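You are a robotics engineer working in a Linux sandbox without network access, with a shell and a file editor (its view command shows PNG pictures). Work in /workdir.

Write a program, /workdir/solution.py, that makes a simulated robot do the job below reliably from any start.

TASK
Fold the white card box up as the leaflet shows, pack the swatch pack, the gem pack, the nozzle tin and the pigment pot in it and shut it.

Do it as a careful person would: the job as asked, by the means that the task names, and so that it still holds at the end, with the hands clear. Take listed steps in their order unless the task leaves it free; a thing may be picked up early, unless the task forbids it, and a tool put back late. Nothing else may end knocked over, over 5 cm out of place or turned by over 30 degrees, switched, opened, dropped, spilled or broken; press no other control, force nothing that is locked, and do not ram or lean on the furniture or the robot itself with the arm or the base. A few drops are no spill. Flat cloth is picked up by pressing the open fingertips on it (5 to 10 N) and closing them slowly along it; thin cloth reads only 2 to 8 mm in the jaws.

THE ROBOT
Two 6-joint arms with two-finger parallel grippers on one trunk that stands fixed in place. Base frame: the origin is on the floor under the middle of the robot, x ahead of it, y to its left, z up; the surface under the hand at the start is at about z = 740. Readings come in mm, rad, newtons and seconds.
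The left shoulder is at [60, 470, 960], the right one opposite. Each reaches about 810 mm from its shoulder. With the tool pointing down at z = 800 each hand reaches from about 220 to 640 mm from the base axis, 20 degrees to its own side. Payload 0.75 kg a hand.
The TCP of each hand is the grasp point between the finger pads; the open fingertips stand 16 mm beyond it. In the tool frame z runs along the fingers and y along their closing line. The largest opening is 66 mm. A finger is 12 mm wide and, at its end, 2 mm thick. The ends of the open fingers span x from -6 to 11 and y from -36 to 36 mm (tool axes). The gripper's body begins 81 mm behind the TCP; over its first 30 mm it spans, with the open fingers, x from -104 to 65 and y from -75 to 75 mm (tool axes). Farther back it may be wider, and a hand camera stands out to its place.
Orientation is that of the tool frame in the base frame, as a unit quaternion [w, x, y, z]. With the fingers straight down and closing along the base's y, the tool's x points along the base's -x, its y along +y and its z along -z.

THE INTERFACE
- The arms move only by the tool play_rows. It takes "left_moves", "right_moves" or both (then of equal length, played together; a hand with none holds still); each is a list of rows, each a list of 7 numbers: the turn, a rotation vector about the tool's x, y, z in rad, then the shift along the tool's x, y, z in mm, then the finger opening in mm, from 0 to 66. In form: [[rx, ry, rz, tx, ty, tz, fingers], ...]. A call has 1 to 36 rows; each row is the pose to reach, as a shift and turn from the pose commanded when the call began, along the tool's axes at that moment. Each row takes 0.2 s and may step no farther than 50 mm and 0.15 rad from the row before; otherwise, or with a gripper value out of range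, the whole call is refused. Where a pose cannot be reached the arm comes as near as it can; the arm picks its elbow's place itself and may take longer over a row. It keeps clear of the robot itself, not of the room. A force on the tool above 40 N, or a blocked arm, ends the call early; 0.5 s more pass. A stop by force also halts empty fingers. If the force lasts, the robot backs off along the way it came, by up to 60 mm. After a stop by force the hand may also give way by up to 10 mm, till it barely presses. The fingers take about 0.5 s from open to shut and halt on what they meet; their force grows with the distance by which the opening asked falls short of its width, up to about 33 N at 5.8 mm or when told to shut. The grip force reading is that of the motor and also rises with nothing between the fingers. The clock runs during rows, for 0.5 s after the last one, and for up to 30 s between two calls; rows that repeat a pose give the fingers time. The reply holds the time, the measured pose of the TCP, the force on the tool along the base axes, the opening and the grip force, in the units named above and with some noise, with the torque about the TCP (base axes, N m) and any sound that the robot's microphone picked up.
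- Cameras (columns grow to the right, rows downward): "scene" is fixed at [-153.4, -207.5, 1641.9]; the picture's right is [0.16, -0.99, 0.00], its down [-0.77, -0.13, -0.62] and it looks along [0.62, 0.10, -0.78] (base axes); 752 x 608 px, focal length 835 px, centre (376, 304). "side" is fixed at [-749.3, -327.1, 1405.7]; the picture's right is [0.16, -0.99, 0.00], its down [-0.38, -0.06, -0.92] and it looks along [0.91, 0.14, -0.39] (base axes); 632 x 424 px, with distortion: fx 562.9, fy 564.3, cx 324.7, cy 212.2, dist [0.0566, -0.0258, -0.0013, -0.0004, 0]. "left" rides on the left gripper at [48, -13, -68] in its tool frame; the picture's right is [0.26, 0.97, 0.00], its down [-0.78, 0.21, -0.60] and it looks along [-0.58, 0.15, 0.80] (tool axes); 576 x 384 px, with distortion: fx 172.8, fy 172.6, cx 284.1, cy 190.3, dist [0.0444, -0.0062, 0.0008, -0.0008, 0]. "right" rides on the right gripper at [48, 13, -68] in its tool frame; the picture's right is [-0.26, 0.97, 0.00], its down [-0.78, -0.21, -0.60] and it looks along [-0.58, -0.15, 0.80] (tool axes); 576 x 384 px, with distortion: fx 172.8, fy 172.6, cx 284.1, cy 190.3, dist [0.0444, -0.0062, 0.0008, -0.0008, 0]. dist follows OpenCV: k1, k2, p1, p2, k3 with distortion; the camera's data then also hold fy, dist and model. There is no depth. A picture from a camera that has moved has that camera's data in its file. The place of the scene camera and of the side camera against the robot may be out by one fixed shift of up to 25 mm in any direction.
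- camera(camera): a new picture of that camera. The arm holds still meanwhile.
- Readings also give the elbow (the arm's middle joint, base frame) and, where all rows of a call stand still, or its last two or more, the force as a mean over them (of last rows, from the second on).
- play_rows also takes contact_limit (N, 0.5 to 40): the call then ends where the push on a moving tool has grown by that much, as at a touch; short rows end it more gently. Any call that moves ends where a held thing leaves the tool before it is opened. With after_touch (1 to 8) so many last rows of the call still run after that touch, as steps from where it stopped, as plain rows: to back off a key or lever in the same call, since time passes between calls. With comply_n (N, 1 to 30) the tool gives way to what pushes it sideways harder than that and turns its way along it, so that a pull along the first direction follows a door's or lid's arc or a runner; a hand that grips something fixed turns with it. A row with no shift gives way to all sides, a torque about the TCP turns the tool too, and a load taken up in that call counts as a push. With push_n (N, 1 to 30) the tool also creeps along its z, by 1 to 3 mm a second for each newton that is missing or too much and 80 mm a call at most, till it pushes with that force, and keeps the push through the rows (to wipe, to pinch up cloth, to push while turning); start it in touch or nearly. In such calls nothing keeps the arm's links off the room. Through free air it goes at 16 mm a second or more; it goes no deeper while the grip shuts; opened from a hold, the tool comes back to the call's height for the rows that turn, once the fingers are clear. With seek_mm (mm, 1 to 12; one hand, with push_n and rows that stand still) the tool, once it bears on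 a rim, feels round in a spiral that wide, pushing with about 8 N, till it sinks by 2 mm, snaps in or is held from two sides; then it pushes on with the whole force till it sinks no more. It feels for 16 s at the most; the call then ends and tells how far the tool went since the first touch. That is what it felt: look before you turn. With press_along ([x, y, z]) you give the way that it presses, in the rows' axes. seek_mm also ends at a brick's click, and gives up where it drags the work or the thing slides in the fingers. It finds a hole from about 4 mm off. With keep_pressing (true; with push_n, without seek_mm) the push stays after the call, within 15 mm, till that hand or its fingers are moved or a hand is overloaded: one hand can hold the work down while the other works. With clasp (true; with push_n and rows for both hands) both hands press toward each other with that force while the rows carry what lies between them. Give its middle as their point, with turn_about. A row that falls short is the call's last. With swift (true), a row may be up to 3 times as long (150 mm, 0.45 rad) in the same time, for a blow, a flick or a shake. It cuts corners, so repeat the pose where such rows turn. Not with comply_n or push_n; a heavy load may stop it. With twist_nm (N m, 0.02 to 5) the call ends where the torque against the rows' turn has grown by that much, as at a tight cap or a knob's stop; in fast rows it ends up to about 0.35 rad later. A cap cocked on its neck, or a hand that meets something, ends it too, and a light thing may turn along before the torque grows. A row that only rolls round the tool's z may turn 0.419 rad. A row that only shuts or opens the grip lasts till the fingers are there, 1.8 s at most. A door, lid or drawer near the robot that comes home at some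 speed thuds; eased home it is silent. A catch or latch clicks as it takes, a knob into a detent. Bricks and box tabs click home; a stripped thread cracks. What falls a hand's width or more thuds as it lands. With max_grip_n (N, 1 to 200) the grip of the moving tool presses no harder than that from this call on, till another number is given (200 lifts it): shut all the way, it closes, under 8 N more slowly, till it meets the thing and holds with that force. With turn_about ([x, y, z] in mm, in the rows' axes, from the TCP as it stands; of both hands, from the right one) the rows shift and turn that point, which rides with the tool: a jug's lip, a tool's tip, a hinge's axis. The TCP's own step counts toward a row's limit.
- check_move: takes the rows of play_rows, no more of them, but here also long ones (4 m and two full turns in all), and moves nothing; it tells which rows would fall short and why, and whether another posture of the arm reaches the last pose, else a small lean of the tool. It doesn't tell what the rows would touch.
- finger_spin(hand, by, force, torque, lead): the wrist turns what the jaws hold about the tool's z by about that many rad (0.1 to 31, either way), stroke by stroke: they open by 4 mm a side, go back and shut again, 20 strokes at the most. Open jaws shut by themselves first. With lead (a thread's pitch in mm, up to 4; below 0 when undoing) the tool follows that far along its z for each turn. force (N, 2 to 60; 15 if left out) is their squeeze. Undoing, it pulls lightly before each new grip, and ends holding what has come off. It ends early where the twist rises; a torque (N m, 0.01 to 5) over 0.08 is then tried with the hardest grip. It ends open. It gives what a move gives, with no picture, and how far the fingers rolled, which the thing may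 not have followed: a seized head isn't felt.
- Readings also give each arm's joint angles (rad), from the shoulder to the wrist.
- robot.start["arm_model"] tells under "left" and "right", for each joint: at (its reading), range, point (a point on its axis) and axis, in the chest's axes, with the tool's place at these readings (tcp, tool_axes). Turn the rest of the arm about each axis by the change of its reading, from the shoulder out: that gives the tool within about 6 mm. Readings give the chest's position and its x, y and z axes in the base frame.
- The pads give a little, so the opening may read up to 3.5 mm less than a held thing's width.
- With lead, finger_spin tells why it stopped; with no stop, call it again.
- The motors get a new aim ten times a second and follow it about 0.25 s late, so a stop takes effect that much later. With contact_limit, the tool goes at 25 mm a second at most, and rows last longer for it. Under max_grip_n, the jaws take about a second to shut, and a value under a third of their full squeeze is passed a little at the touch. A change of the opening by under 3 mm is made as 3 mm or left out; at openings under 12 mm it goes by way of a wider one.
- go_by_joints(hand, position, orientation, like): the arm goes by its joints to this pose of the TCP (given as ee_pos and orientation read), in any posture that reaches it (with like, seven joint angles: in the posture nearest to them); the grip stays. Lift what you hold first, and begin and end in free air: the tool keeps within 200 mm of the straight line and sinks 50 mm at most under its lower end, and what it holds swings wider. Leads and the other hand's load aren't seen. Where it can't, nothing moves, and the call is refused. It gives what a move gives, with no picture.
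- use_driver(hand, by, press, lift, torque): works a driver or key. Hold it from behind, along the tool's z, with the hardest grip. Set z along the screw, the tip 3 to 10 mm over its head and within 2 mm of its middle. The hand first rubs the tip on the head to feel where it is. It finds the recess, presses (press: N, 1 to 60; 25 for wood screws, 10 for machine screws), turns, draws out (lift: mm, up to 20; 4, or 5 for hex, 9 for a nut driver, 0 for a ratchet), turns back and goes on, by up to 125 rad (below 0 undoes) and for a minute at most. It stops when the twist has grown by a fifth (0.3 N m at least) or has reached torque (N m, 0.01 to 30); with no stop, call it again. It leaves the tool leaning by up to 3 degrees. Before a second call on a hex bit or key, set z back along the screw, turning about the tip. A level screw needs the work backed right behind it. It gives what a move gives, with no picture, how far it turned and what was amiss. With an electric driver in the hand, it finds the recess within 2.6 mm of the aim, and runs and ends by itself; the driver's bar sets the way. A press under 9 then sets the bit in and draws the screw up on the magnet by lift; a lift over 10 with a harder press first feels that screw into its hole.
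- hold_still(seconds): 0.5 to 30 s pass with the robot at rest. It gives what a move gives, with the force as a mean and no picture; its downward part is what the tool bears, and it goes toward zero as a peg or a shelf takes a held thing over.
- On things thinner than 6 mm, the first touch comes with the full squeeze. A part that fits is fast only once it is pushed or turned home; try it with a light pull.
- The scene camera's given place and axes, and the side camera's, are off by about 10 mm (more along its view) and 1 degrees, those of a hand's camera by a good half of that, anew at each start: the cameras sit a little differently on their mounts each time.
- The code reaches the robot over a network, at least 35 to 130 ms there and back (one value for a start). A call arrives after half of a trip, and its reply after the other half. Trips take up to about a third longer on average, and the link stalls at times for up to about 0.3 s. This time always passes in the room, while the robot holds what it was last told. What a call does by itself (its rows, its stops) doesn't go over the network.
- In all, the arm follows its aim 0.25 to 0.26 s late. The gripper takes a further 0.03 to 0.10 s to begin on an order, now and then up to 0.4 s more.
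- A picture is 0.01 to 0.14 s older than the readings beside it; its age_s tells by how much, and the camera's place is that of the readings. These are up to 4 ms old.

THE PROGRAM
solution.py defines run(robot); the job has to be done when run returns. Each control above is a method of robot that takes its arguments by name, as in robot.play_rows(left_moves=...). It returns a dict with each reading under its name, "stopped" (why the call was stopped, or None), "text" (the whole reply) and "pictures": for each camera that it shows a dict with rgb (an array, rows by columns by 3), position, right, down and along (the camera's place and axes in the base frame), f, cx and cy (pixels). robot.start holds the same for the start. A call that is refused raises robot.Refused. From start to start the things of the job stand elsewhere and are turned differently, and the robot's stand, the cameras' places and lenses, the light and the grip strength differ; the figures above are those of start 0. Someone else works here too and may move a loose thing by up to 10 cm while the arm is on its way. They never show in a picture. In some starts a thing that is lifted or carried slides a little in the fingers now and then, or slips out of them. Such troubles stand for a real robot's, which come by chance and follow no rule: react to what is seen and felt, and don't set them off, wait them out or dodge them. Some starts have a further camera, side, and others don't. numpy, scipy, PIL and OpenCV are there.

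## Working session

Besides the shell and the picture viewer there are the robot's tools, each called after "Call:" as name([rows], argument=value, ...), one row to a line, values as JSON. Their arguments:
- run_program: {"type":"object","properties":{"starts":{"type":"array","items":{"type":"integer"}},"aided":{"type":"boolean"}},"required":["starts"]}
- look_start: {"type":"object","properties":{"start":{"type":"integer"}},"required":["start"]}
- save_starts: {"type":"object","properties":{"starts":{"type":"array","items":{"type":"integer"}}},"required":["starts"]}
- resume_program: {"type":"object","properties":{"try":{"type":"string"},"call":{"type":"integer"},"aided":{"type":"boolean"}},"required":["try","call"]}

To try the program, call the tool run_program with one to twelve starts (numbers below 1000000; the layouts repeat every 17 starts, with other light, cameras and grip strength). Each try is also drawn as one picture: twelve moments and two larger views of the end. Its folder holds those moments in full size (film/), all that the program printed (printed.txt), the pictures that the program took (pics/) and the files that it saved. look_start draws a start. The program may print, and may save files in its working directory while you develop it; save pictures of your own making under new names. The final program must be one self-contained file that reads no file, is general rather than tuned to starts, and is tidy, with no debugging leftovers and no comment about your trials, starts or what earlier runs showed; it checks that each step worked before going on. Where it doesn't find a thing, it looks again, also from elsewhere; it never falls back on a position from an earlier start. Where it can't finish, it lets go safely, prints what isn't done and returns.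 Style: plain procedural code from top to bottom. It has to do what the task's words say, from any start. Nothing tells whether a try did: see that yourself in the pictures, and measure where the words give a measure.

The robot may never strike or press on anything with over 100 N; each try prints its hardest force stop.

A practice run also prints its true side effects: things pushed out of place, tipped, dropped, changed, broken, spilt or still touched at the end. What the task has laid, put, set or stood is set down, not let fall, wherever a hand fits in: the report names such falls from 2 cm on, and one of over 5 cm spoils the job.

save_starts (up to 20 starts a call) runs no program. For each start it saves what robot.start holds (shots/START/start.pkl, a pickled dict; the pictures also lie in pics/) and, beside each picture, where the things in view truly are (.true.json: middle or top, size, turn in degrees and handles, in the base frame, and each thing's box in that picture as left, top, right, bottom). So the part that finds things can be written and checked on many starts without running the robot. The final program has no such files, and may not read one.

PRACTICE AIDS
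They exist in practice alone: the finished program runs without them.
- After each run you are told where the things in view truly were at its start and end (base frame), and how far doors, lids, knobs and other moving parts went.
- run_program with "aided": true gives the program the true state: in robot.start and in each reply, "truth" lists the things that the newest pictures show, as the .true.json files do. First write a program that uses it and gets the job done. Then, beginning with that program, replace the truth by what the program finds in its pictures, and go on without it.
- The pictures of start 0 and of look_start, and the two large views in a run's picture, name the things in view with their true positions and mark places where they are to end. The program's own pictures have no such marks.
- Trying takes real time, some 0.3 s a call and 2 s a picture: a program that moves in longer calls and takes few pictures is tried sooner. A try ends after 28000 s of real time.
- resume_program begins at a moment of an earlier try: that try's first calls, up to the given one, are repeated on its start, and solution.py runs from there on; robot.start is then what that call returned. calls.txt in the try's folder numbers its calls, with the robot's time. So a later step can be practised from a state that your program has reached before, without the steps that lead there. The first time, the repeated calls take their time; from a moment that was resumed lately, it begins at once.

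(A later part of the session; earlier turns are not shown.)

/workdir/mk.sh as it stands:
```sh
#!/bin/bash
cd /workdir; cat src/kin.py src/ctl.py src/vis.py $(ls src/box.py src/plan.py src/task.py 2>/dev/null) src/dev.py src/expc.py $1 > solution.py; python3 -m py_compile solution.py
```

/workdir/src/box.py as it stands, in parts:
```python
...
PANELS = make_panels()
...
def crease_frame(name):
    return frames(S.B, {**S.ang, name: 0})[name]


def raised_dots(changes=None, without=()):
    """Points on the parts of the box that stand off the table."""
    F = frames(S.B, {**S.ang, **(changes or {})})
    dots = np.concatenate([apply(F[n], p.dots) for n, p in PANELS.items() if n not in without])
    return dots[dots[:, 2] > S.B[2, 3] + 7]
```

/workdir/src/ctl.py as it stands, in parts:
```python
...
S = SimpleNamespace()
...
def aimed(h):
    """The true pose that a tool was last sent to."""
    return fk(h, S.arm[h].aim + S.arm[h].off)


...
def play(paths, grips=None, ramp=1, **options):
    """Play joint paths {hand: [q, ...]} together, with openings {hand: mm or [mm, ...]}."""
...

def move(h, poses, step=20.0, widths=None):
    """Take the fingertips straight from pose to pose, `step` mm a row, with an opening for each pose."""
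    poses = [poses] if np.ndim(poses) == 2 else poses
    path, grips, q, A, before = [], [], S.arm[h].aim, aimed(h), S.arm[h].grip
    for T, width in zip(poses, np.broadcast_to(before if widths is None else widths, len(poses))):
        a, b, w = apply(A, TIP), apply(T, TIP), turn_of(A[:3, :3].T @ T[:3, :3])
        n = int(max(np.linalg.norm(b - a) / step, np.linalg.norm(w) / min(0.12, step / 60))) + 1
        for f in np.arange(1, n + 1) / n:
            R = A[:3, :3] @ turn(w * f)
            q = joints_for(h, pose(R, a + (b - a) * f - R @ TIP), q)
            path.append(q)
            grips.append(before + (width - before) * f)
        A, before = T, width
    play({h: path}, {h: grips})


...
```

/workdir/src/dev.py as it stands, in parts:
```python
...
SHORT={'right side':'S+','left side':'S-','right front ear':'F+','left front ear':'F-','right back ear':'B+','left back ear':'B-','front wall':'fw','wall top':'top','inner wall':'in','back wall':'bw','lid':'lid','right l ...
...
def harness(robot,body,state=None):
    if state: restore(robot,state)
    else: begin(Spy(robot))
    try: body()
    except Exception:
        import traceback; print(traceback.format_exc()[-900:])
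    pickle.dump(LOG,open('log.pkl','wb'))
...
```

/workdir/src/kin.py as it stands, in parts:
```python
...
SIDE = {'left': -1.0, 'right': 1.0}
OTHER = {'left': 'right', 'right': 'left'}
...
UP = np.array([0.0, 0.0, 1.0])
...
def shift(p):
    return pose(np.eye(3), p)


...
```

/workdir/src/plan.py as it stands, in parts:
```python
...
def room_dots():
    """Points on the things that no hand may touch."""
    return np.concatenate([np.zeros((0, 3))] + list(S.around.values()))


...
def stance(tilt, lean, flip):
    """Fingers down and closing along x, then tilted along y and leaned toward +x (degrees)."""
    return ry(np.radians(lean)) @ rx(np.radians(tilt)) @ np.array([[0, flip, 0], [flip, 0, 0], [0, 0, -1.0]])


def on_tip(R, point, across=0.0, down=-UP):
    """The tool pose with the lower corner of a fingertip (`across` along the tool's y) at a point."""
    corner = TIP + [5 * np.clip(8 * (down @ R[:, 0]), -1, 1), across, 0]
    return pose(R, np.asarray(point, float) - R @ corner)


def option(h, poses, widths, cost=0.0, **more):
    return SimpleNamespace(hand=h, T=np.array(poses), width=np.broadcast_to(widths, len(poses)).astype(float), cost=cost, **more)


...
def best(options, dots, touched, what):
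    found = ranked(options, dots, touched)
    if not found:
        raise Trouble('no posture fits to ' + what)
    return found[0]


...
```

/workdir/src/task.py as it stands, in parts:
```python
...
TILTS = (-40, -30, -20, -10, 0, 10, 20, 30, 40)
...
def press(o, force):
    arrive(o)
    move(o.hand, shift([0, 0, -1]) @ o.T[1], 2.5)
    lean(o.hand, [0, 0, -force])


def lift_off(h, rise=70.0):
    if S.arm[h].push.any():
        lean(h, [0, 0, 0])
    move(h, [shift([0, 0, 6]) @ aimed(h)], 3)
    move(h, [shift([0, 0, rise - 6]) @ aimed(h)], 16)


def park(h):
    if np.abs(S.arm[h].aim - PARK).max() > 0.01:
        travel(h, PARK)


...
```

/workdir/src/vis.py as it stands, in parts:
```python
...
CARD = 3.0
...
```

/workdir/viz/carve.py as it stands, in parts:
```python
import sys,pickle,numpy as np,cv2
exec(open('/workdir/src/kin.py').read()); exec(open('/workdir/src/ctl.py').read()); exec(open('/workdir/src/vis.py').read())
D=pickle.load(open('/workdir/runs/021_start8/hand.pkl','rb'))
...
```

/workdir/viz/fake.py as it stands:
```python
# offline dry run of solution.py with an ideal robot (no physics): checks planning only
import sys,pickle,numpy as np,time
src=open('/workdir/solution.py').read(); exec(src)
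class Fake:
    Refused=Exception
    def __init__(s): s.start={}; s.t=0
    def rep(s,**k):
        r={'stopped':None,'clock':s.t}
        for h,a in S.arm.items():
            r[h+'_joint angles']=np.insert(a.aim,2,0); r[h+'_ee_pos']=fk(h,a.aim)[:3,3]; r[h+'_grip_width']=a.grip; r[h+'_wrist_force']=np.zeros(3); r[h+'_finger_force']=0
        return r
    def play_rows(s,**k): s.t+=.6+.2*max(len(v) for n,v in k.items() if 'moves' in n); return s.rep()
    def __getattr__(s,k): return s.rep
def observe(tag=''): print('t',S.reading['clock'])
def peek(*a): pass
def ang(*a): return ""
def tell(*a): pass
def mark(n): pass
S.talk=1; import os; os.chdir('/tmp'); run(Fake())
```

```bash
cd /workdir
cat >> src/task.py <<'EOF'


def pinned(F, tag, x, roll, width):
    """The tool pose with the inner fingertip on the card at x from a crease and the hand rolled inward."""
    tilt, flip, w = tag
    return F @ on_tip(stance(tilt, -roll, flip), [x, w, CARD / 2 - 1], -flip * width / 2)


def pin_down(name, rows, places, what):
    """Choose a posture for rows of (x, roll, opening) at a crease and press the inner fingertip down."""
    F = crease_frame(name)
    options = []
    for tag in [(tilt, flip, w) for tilt in TILTS for flip in (1, -1) for w in places]:
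        poses = [shift(UP) @ pinned(F, tag, *row) for row in rows]
        options += [option(h, [shift(65 * UP) @ poses[0]] + poses, [rows[0][2]] + [r[2] for r in rows], abs(tag[0]) / 100 + abs(tag[2]) / 300, tag=tag) for h in SIDE]
    moving = [n for n, p in PANELS.items() if name in (n, p.parent)]
    o = best(options, np.concatenate([raised_dots(without=moving), room_dots()]), None, what + name)
    print('  pin', name, o.hand, o.tag, o.margins)
    park(OTHER[o.hand])
    press(o, 18)
    return o.hand, lambda *row: pinned(F, o.tag, *row)


def raise_flap(name, places, passes=5):
    """One finger pins the card by a crease, the other nips the flap's edge, and the hand rolls; again till the jaws take the flap between them."""
    length = PANELS[name].length
    wide = min(length + 13, 66)
    x = length + 5 - wide
    h, at = pin_down(name, [(x, -3, wide), (-4, 24, wide), (-4, 48, wide), (-3, 46, 6), (-3, 0, 6)][:3 if passes < 3 else 5], places, 'crease the ')
    def t(n): tell(h,n+' '+ang(h,SHORT[name],'lid'))
    for k in range(passes):
        span = length * np.cos(np.radians(S.ang[name])) - x
        move(h, at(x, -3 * (k == 0), span - 3), 4, span - 9, max_grip_n=11)
        move(h, aimed(h), 4)
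        width = S.reading[h + '_grip_width']; t('nip %.1f/%.1f'%(width,span))
        clamped = k > 0 and width < span - 7.5
        x = -3 if clamped else -4
        if clamped:
            width = 5
            move(h, at(x, 0, width), 3, 0, max_grip_n=20)
        move(h, [at(x, roll, width) for roll in (16, 32, 46 if clamped else 48)], 5)
        S.robot.hold_still(seconds=3); t('rolled')
        S.ang[name] = 75 if clamped else 0.55 * (S.ang[name] + 48)
        back = 22 if clamped else wide - 3
        move(h, [at(x, 30, (width + back) / 2), at(x, 15, back), at(x, 0, back)], 7, [(width + back) / 2, back, back])
        if clamped:
            break
    lift_off(h)


def overbend(name, top, places):
    """Pin the card well inside of a standing flap and close the jaws, which lays the flap over to the angle `top`."""
    length, now, a = PANELS[name].length, np.radians(S.ang[name]), np.radians(top)
    x = max(length * np.cos(now) + 8 - 66, -length - 3)
    roll = np.interp(top, [90, 130], [4, 30])
    end = (1.5 * np.cos(np.radians(roll)) * 0 + 1.5 - x * np.sin(a) + 1.5 * np.cos(a)) / np.sin(a - np.radians(roll))
    rows = [(x, 0, 66), (x, roll / 2, 57), (x, roll, 48), (x, roll, (48 + end) / 2), (x, roll, end)]
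    h, at = pin_down(name, rows, places, 'overbend the ')
    move(h, [at(*row) for row in rows[1:]], 3, [row[2] for row in rows[1:]], max_grip_n=200 if top > 100 else 7)
    S.robot.hold_still(seconds=4); tell(h,'over %.1f '%end+ang(h,SHORT[name],'lid'))
    move(h, [at(*row) for row in rows[-2::-1]], 6, [row[2] for row in rows[-2::-1]])
    S.ang[name] = 0.58 * top
    lift_off(h)
EOF
python3 - <<'EOF'
s=open('/workdir/src/ctl.py').read()
s=s.replace("def move(h, poses, step=20.0, widths=None):","def move(h, poses, step=20.0, widths=None, **options):").replace("    play({h: path}, {h: grips})\n","    play({h: path}, {h: grips}, **options)\n")
open('/workdir/src/ctl.py','w').write(s)
EOF
cat > src/exp8.py <<'EOF'
def body():
    for n,pl in (('lid flap',(0,-20,20)),('right lid wing',(0,-15,15)),('left lid wing',(0,-15,15))):
        raise_flap(n,pl); observe(); overbend(n,176,pl); observe(); mark(SHORT[n])
def run(robot): harness(robot,body,'/workdir/runs/044_start8/state_locked.pkl')
EOF
./mk.sh src/exp8.py; python3 viz/fake.py | tail -20
```

```text
  pin lid flap right (0, -1, 0) [42.3  3.8 99.  39.6]
t 29.600000000000005
  pin lid flap right (0, -1, 0) [59.8 34.7 99.  26.6]
t 45.00000000000001
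  pin right lid wing right (0, -1, 0) [38.1  3.8 68.4 10.5]
t 71.39999999999999
  pin right lid wing right (0, -1, -15) [52.3 34.7 99.  28.1]
t 86.79999999999997
  pin left lid wing right (-10, -1, 15) [ 1.3  0.2 99.   5.5]
t 115.79999999999995
Traceback (most recent call last):
  File "<string>", line 1077, in harness
  File "<string>", line 1120, in body
  File "<string>", line 1031, in overbend
  File "<string>", line 990, in pin_down
  File "<string>", line 684, in best
Trouble: no posture fits to overbend the left lid wing
```

Call:
resume_program(try="044_start8", call=411, aided=true)

```text
start 8: the program ran to its end; ended at 890 s after 99 calls; force stops 1, the hardest at 45 N; side effects: kit box right dust is still touched; picture: runs/045_start8/film.png
truly, at the start (base frame, mm): white card box middle [451.0, -26.0, 741.0], turned -178.0 degrees; swatch pack middle [340.0, 253.0, 750.0], turned -175.0 degrees; white card box inside top [451.0, -28.0, 743.0], turned -178.0 degrees; gem pack middle [545.0, 210.0, 750.0], turned -103.0 degrees; nozzle tin middle [527.0, 305.0, 750.0], turned 120.0 degrees; pigment pot middle [620.0, 288.0, 751.0], turned -149.0 degrees; white card box right side middle [338.0, -31.0, 741.0], turned to -0.0 degrees (shut 90.0, open 0.0); white card box right back ear middle [343.0, -133.0, 741.0], turned to 0.0 degrees (shut 90.0, open 0.0); white card box right front ear middle [334.0, 72.0, 741.0], turned to -0.0 degrees (shut 90.0, open 0.0); white card box back wall middle [456.0, -129.0, 741.0], turned to -0.0 degrees (shut 90.0, open 0.0); white card box front wall middle [447.0, 77.0, 741.0], turned to -0.0 degrees (shut 90.0, open 0.0); white card box wall top middle [446.0, 107.0, 741.0],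 turned to -0.0 degrees (shut 90.0, open 0.0); white card box inner wall middle [445.0, 137.0, 741.0], turned to -0.0 degrees (shut 90.0, open 0.0); white card box right lid wing middle [358.0, -234.0, 741.0], turned to 0.0 degrees (shut 90.0, open 0.0); white card box left side middle [564.0, -21.0, 741.0], turned to -0.0 degrees (shut 90.0, open 0.0); white card box lid middle [460.0, -227.0, 741.0], turned to 0.0 degrees (shut 90.0, open 0.0)
truly, at the end (base frame, mm): white card box middle [432.0, 29.0, 742.0], turned -172.0 degrees; swatch pack middle [340.0, 253.0, 750.0], turned -175.0 degrees; white card box inside top [433.0, 28.0, 743.0], turned -172.0 degrees; gem pack middle [545.0, 210.0, 750.0], turned -103.0 degrees; nozzle tin middle [527.0, 305.0, 750.0], turned 120.0 degrees; pigment pot middle [620.0, 288.0, 751.0], turned -149.0 degrees; white card box right lid wing middle [391.0, -183.0, 757.0], turned to 128.6 degrees (shut 90.0, open 0.0); white card box lid middle [459.0, -170.0, 741.0], turned to 0.0 degrees (shut 90.0, open 0.0); white card box lid flap middle [468.0, -240.0, 764.0], turned to 93.1 degrees (shut 90.0, open 0.0); white card box back wall middle [446.0, -73.0, 742.0], turned to -0.0 degrees (shut 90.0, open 0.0); white card box right back ear middle [385.0, -53.0, 769.0], turned to 85.0 degrees (shut 90.0, open 0.0); white card box left lid wing middle [561.0, -160.0, 742.0], turned to 0.5 degrees (shut 90.0, open 0.0); white card box left back ear middle [500.0, -39.0, 769.0], turned to 83.8 degrees (shut 90.0, open 0.0); white card box right side middle [346.0, 18.0, 768.0], turned to 89.0 degrees (shut 90.0, open 0.0); white card box left side middle [519.0, 41.0, 768.0], turned to 89.0 degrees (shut 90.0, open 0.0);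 white card box inner wall middle [423.0, 98.0, 769.0], turned to 93.4 degrees (shut 90.0, open 0.0)
truly, parts that move: white card box right side turns from 90 (shut) to 0 (open) degrees: -0 at the start, -0 to 89.1 on the way, 89 at the end; white card box right back ear turns from 90 (shut) to 0 (open) degrees: 0 at the start, 0 to 85.4 on the way, 85 at the end; white card box right front ear turns from 90 (shut) to 0 (open) degrees: -0 at the start, -0 to 90 on the way, 89.6 at the end; white card box back wall turns from 90 (shut) to 0 (open) degrees: -0 at the start, -0.6 to -0 on the way, -0 at the end; white card box front wall turns from 90 (shut) to 0 (open) degrees: -0 at the start, -0 to 90.5 on the way, 89.5 at the end; white card box wall top turns from 90 (shut) to 0 (open) degrees: -0 at the start, -0 to 87.4 on the way, 85.8 at the end; white card box inner wall turns from 90 (shut) to 0 (open) degrees: -0 at the start, -0 to 118.8 on the way, 93.4 at the end; white card box right lid wing turns from 90 (shut) to 0 (open) degrees: 0 at the start, 0 to 165.2 on the way, 128.6 at the end
ap=112.1 box 422 20 742 -174 r -275,-2,9 miss -3.7,-1.9,5.7 F -11,11,27 w15
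[445]  t=794: [ 420.   20. -263.] S+=89 S-=89 B+=85 B-=84 top=85 in=93 bw=0 lid=0 W+=0 W-=0 flap=63
  pin lid flap right (0, -1, 0) [62.  34.4 99.  33.6]
  over 4.7 lid=0.0 flap=159.9 box 420 20 742 -173 r -244,0,8 miss -6.7,0.3,4.6 F -10,12,29 w13
[459]  t=814: [ 421.   24. -263.] S+=89 S-=89 B+=85 B-=84 in=93 bw=0 lid=0 W+=0 W-=0 flap=93
== mark flap call 459 t 814.0
  pin right lid wing right (0, -1, 0) [35.3  3.9 70.4  9.9]
  nip 53.2/53.7 lid=0.0 W+=0.4 box 422 24 742 -174 r -216,102,1 miss -0.3,3.1,0.8 F -5,12,24 w53
  rolled lid=0.0 W+=54.5 box 423 24 742 -174 r -216,96,21 miss 0.2,0.7,-1.2 F -4,9,24 w44
  nip 40.5/44.9 lid=0.0 W+=28.2 box 423 24 742 -174 r -216,101,3 miss -0.0,2.5,0.8 F -4,12,26 w40
  rolled lid=0.0 W+=80.2 box 423 24 742 -174 r -216,93,18 miss 0.3,1.2,1.0 F -4,11,24 w36
  nip 31.2/38.5 lid=0.0 W+=47.2 box 424 25 742 -174 r -216,96,3 miss 0.2,-0.1,0.8 F -2,9,23 w31
  rolled lid=0.0 W+=96.2 box 424 25 742 -174 r -215,89,14 miss 0.7,0.6,0.6 F -3,9,25 w28
  nip 25.0/34.0 lid=0.0 W+=56.4 box 425 26 742 -173 r -216,92,3 miss 0.4,-2.0,0.8 F -0,3,22 w25
  rolled lid=0.0 W+=117.4 box 429 27 742 -174 r -214,79,7 miss 2.1,-1.4,3.7 F -5,13,27 w11
[501]  t=874: [ 428.   26. -264.] S+=89 S-=89 B+=85 B-=83 top=85 bw=0 lid=0 W+=67 W-=0 flap=93
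  pin right lid wing right (0, -1, 0) [55.  34.6 99.  22.4]
  over 5.0 lid=0.0 W+=165.2 box 428 26 742 -174 r -215,49,7 miss 0.9,5.3,3.6 F -6,15,28 w12
   ## 510 stops so far 1, the hardest at 45 N
   ## 510 stopped in row 2 (right hand): the force on the tool passed its limit 
Traceback (most recent call last):
  File "solution.py", line 1077, in harness
    try: body()
         ~~~~^^
  File "solution.py", line 1120, in body
    raise_flap(n,pl); observe(); overbend(n,176,pl); observe(); mark(SHORT[n])
                                 ~~~~~~~~^^^^^^^^^^
  File "solution.py", line 1034, in overbend
    move(h, [at(*row) for row in rows[-2::-1]], 6, [row[2] for row in rows[-2::-1]])
    ~~~~^^^^^^^^^^^^^^^^^^^^^^^^^^^^^^^^^^^^^^^^^^^^^^^^^^^^^^^^^^^^^^^^^^^^^^^^^^^^
  File "solution.py", line 266, in move
    play({h: path}, {h: grips}, **options)
    ~~~~^^^^^^^^^^^^^^^^^^^^^^^^^^^^^^^^^^
  File "solution.py", line 239, in play
    raise Trouble(fault)
<run_path>.Trouble: stopped in row 2 (right hand): the force on the tool passed its limit at 45 N (the readings are from after the stop); the commanded pose is now the measured one
```

```bash
cd /workdir && ls && wc -l src/*.py
```

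```text
__pycache__
mk.sh
pics
runs
shots
solution.py
src
start0
viz
   59 src/box.py
  161 src/ctl.py
   62 src/dev.py
   38 src/exp1.py
   44 src/exp2.py
   30 src/exp3.py
   19 src/exp4.py
   17 src/exp5.py
   20 src/exp6.py
   13 src/exp7.py
    4 src/exp8.py
   19 src/expc.py
  144 src/kin.py
  196 src/plan.py
  290 src/task.py
  186 src/vis.py
 1302 total
```

```bash
cd /workdir && cat src/kin.py src/ctl.py
```

```text
import re
import cv2
import numpy as np
from types import SimpleNamespace
from scipy.ndimage import map_coordinates
from scipy.spatial.transform import Rotation as Rot

# ---------------------------------------------------------------- geometry and arm model

SIDE = {'left': -1.0, 'right': 1.0}
OTHER = {'left': 'right', 'right': 'left'}
Q_LO = np.array([-3.054, -1.815, 0.035, -3.054, -1.832, -3.054])
Q_HI = np.array([3.054, 1.221, 3.106, 3.054, 2.199, 3.054])
UPPER, BEND, FORE, HAND = 305.75, 0.1974, 299.85, 199.7
TIP = np.array([3.6, 0.0, 16.0])
UP = np.array([0.0, 0.0, 1.0])


def rx(a):
    c, s = np.cos(a), np.sin(a)
    return np.array([[1, 0, 0], [0, c, -s], [0, s, c]])


def ry(a):
    c, s = np.cos(a), np.sin(a)
    return np.array([[c, 0, s], [0, 1, 0], [-s, 0, c]])


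def rz(a):
    c, s = np.cos(a), np.sin(a)
    return np.array([[c, -s, 0], [s, c, 0], [0, 0, 1]])


def unit(v):
    v = np.asarray(v, float)
    return v / (np.linalg.norm(v, axis=-1, keepdims=True) + 1e-12)


def pose(R, p):
    T = np.eye(4)
    T[:3, :3], T[:3, 3] = R, p
    return T


def shift(p):
    return pose(np.eye(3), p)


def inv(T):
    return pose(T[:3, :3].T, -T[:3, :3].T @ T[:3, 3])


def turn(v):
    return cv2.Rodrigues(np.array(v, float))[0]


def turn_of(R):
    return Rot.from_matrix(R).as_rotvec()


def dpose(x):
    return pose(turn(x[:3]), x[3:])


def dlog(T):
    return np.r_[turn_of(T[:3, :3]), T[:3, 3]]


def apply(T, p):
    return np.asarray(p, float) @ T[:3, :3].T + T[:3, 3]


def shoulder(h):
    return np.array([60.0, -470.0 * SIDE[h], 960.0])


def links(h, q):
    """Frames of the turret, the forearm and the tool, and the places of elbow and wrist."""
    s = SIDE[h]
    A = rz(s * q[0])
    F = A @ ry(q[1] + q[2])
    R = F @ rz(s * q[3]) @ ry(q[4]) @ rz(s * q[5])
    elbow = shoulder(h) + UPPER * (A @ ry(q[1] + BEND))[:, 2]
    return A, F, R, elbow, elbow + FORE * F[:, 2]


def fk(h, q):
    _, _, R, _, wrist = links(h, q)
    return pose(R, wrist + HAND * R[:, 2])


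def ik(h, T, near=None):
    """Joint angles for a tool pose (wrist bent downward unless near says otherwise), or None."""
    s = SIDE[h]
    w = T[:3, 3] - HAND * T[:3, 2] - shoulder(h)
    c = (w @ w - UPPER ** 2 - FORE ** 2) / (2 * UPPER * FORE)
    if abs(c) > 1:
        return None
    e = np.arccos(c)
    a = np.arctan2(np.hypot(w[0], w[1]), w[2]) - np.arctan2(FORE * np.sin(e), UPPER + FORE * c)
    q = np.array([s * np.arctan2(w[1], w[0]), a - BEND, e + BEND])
    M = (rz(s * q[0]) @ ry(q[1] + q[2])).T @ T[:3, :3]
    both = [np.r_[q, s * np.arctan2(k * M[1, 2], k * M[0, 2]), k * np.arccos(np.clip(M[2, 2], -1, 1)),
                  s * np.arctan2(k * M[2, 1], -k * M[2, 0])] for k in (1, -1)]
    return both[0] if near is None else min(both, key=lambda t: np.abs(t - near).sum())


def jac(h, q):
    """Shift (rows 0-2) and turn (rows 3-5) of the tool for each joint."""
    s = SIDE[h]
    A, F, R, elbow, wrist = links(h, q)
    axes = np.array([s * UP, A[:, 1], A[:, 1], s * F[:, 2], (F @ rz(s * q[3]))[:, 1], s * R[:, 2]])
    at = np.array([shoulder(h), shoulder(h), elbow, wrist, wrist, wrist])
    return np.r_[np.cross(axes, wrist + HAND * R[:, 2] - at).T, axes.T]


def gravity(h, q):
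    """Torque of the arm's own weight about each joint, in N m."""
    _, F, R, elbow, wrist = links(h, q)
    axes = jac(h, q)[3:].T
    loads = [(0.8, 0.3 * shoulder(h) + 0.7 * elbow), (0.75, 0.4 * elbow + 0.6 * wrist), (0.8, wrist + R @ [-8, 0, 85])]
    joints = zip(axes, [shoulder(h), shoulder(h), elbow, wrist, wrist, wrist], [0, 0, 1, 2, 2, 2])
    return np.array([sum(9.81e-3 * m * ((c - o)[0] * a[1] - (c - o)[1] * a[0]) for m, c in loads[k:]) for a, o, k in joints])


def read_pose(r, h):
    w, x, y, z = r[h + '_orientation']
    return pose(Rot.from_quat([x, y, z, w]).as_matrix(), r[h + '_ee_pos'])


def read_q(r, h):
    """Joint angles of a reading, sharpened by the finer reading of the tool's place."""
    q = np.delete(np.array(r[h + '_joint angles'], float), 2)
    J = jac(h, q)[:3]
    return q + J.T @ np.linalg.solve(J @ J.T + 1e4 * np.eye(3), np.array(r[h + '_ee_pos']) - fk(h, q)[:3, 3])


def hand_pose(point, along, xhint, local=TIP):
    """The tool pose that points along a direction and has its own point `local` at `point`."""
    z = unit(along)
    x = unit(np.asarray(xhint, float) - z * (z @ xhint))
    R = np.array([x, np.cross(z, x), z]).T
    return pose(R, np.asarray(point, float) - R @ local)


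# ---------------------------------------------------------------- moving the arms

SAG = np.array([0, 3.5, 1.4, 17.0, 25.0, 0]) * 1e-3
BAND = np.array([3.5, 2.0, 4.0, 3.0, 3.5, 3.5]) * 1e-3
BAND_LOAD = np.array([0, 2.4, 1.3, 0, 0, 0]) * 1e-3
SHORT_OF = np.array([0.3, 0.0, 0.1, 0.4, 0.2, 0.5])
GIVE = np.array([4.0, 4.5, 2.5, 15.0, 10.0, 0]) * 1e-6
S = SimpleNamespace()


class Trouble(Exception):
    """A step that did not work."""


def begin(robot):
    S.robot, S.reading, S.carrying = robot, robot.start, False
    S.arm = {h: SimpleNamespace(q=read_q(robot.start, h), cmd=read_pose(robot.start, h), aim=read_q(robot.start, h),
                                way=np.zeros(6), bias=np.zeros(6), off=np.zeros(6), push=np.zeros(3), grip=66.0, mount=MOUNT[h], adrift=True) for h in SIDE}


def note(r):
    S.reading = r
    for h, a in S.arm.items():
        a.q = read_q(r, h)
    return r


def where(h):
    """The true pose of a tool."""
    return fk(h, S.arm[h].q + S.arm[h].off)


def aimed(h):
    """The true pose that a tool was last sent to."""
    return fk(h, S.arm[h].aim + S.arm[h].off)


def joints_for(h, T, near=None):
    a = S.arm[h]
    q = ik(h, T, (a.aim if near is None else near) + a.off)
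    if q is None or (q - a.off < Q_LO).any() or (q - a.off > Q_HI).any():
        raise Trouble('the %s hand cannot reach %s' % (h, np.round(T[:3, 3])))
    return q - a.off


def order(h, q, way):
    """The joint command that brings the soft, sticky arm to q when it comes from the given way."""
    g = gravity(h, q)
    return q - SAG * g + (BAND + BAND_LOAD * np.abs(g)) * way - S.arm[h].bias + GIVE * (jac(h, q)[:3].T @ S.arm[h].push)


def anchor(h, q):
    """Go to q by joints, which makes the commanded pose known exactly."""
    a = S.arm[h]
    T = fk(h, order(h, q, np.zeros(6)))
    x, y, z, w = Rot.from_matrix(T[:3, :3]).as_quat()
    note(S.robot.go_by_joints(hand=h, position=T[:3, 3].tolist(), orientation=[w, x, y, z], like=np.insert(q, 2, 0).tolist()))
    a.cmd, a.aim, a.way, a.adrift = T, q, np.zeros(6), False


def play(paths, grips=None, ramp=1, **options):
    """Play joint paths {hand: [q, ...]} together, with openings {hand: mm or [mm, ...]}."""
    plans = {}
    for h, path in paths.items():
        a = S.arm[h]
        grip = (grips or {}).get(h, a.grip)
        grip = list(grip) if np.ndim(grip) else [grip] * len(path)
        qs, plan = [a.aim] + list(path), []
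        for i in range(1, len(qs)):
            ahead = qs[min(i + 1, len(qs) - 1)]
            a.way = np.clip(a.way + (qs[i] + ahead - 2 * qs[i - 1]) / 0.002, -1, 1)
            plan.append((fk(h, np.clip(order(h, qs[i], a.way), Q_LO, Q_HI)), float(grip[i - 1])))
        plans[h], a.aim, a.grip = plan, qs[-1], grip[-1]
    count = max(len(p) for p in plans.values())
    steps = [{h: p[min(i, len(p) - 1)] for h, p in plans.items()} for i in range(count)]
    while steps:
        steps = short_rows(steps, ramp)
        part, steps, ramp = steps[:36], steps[36:], 1
        rows = {h + '_moves': [dlog(inv(S.arm[h].cmd) @ s[h][0]).tolist() + [s[h][1]] for s in part] for h in part[0]}
        r = note(S.robot.play_rows(**rows, **options))
        fault = r['stopped'] or next((k + ' ' + r[k] for k in r if 'out of reach' in k), None)
        for h in part[0]:
            S.arm[h].cmd = part[-1][h][0]
        if r['stopped']:
            kept = {h: (a.cmd, a.grip) for h, a in S.arm.items()}
            for h, a in S.arm.items():
                a.cmd, a.adrift = fk(h, a.q), True
            if 'held thing' in fault and not S.carrying:
                steps = [{**kept, **s} for s in part[int(re.search(r'row (\d+)', fault + ' row 36')[1]) - 1:] + steps] or [kept]
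                continue
        if fault:
            for h in part[0]:
                S.arm[h].aim, S.arm[h].push, S.arm[h].adrift = S.arm[h].q, np.zeros(3), True
            raise Trouble(fault)


def short_rows(steps, ramp):
    """Cut steps {hand: (pose, opening)} into rows that the robot takes, the first into `ramp` at least."""
    rows, last = [], {h: a.cmd for h, a in S.arm.items()}
    for step in steps:
        moves = {h: dlog(inv(last[h]) @ T) for h, (T, _) in step.items()}
        n = int(max(max(np.linalg.norm(d[:3]) / 0.14, np.linalg.norm(d[3:]) / 47) for d in moves.values())) + (1 if rows else ramp)
        rows += [{h: (last[h] @ dpose(d * (k + 1) / n), step[h][1]) for h, d in moves.items()} for k in range(n)]
        last = {h: T for h, (T, _) in step.items()}
    return rows


def move(h, poses, step=20.0, widths=None, **options):
    """Take the fingertips straight from pose to pose, `step` mm a row, with an opening for each pose."""
    poses = [poses] if np.ndim(poses) == 2 else poses
    path, grips, q, A, before = [], [], S.arm[h].aim, aimed(h), S.arm[h].grip
    for T, width in zip(poses, np.broadcast_to(before if widths is None else widths, len(poses))):
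        a, b, w = apply(A, TIP), apply(T, TIP), turn_of(A[:3, :3].T @ T[:3, :3])
        n = int(max(np.linalg.norm(b - a) / step, np.linalg.norm(w) / min(0.12, step / 60))) + 1
        for f in np.arange(1, n + 1) / n:
            R = A[:3, :3] @ turn(w * f)
            q = joints_for(h, pose(R, a + (b - a) * f - R @ TIP), q)
            path.append(q)
            grips.append(before + (width - before) * f)
        A, before = T, width
    play({h: path}, {h: grips}, **options)


def set_grip(h, width, force=200):
    play({h: [S.arm[h].aim]}, {h: width}, max_grip_n=force)


def lean(h, force):
    """Make a hand that is in touch push with about this force (base frame, N), without sliding."""
    S.arm[h].push = np.asarray(force, float)
    play({h: [S.arm[h].aim]})


def settle(h, tol=1.2, tries=4):
    """In free air: ease the sticking joints on till the fingertips are where they were sent."""
    a = S.arm[h]
    for _ in range(tries):
        miss, J = apply(where(h), TIP) - apply(aimed(h), TIP), jac(h, a.aim)[:3]
        if np.hypot(miss[0], miss[1]) < tol and abs(miss[2]) < 3:
            return
        step, share = np.zeros(6), np.array([0.4, 0, 0, 1, 1, 0])
        step[1] = -miss[2] / J[2, 1] * (abs(miss[2]) >= 3)
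        step -= share * (np.linalg.pinv(J[:2] * share, 0.05) @ (miss + J @ step)[:2])
        way = np.where(np.abs(step) > 0.001, np.sign(step), a.way)
        a.bias = a.bias - step + SHORT_OF * BAND * (way - a.way)
        a.way = way
        play({h: [a.aim]}, ramp=2)


def swing(goals, grips=None):
    """Move by joints to {hand: q}, or through {hand: [q, ...]}."""
    paths = {}
    for h, stops in goals.items():
        S.arm[h].bias = np.zeros(6)
        stops, paths[h] = [S.arm[h].aim] + list(np.atleast_2d(stops)), []
        for p, q in zip(stops, stops[1:]):
            v = jac(h, (p + q) / 2) @ (q - p)
            n = int(max(np.linalg.norm(v[:3]) / 36, np.linalg.norm(v[3:]) / 0.125, np.abs(q - p).max() / 0.15)) + 1
            paths[h] += [p + (q - p) * (i + 1) / n for i in range(n)]
    play(paths, grips)
```

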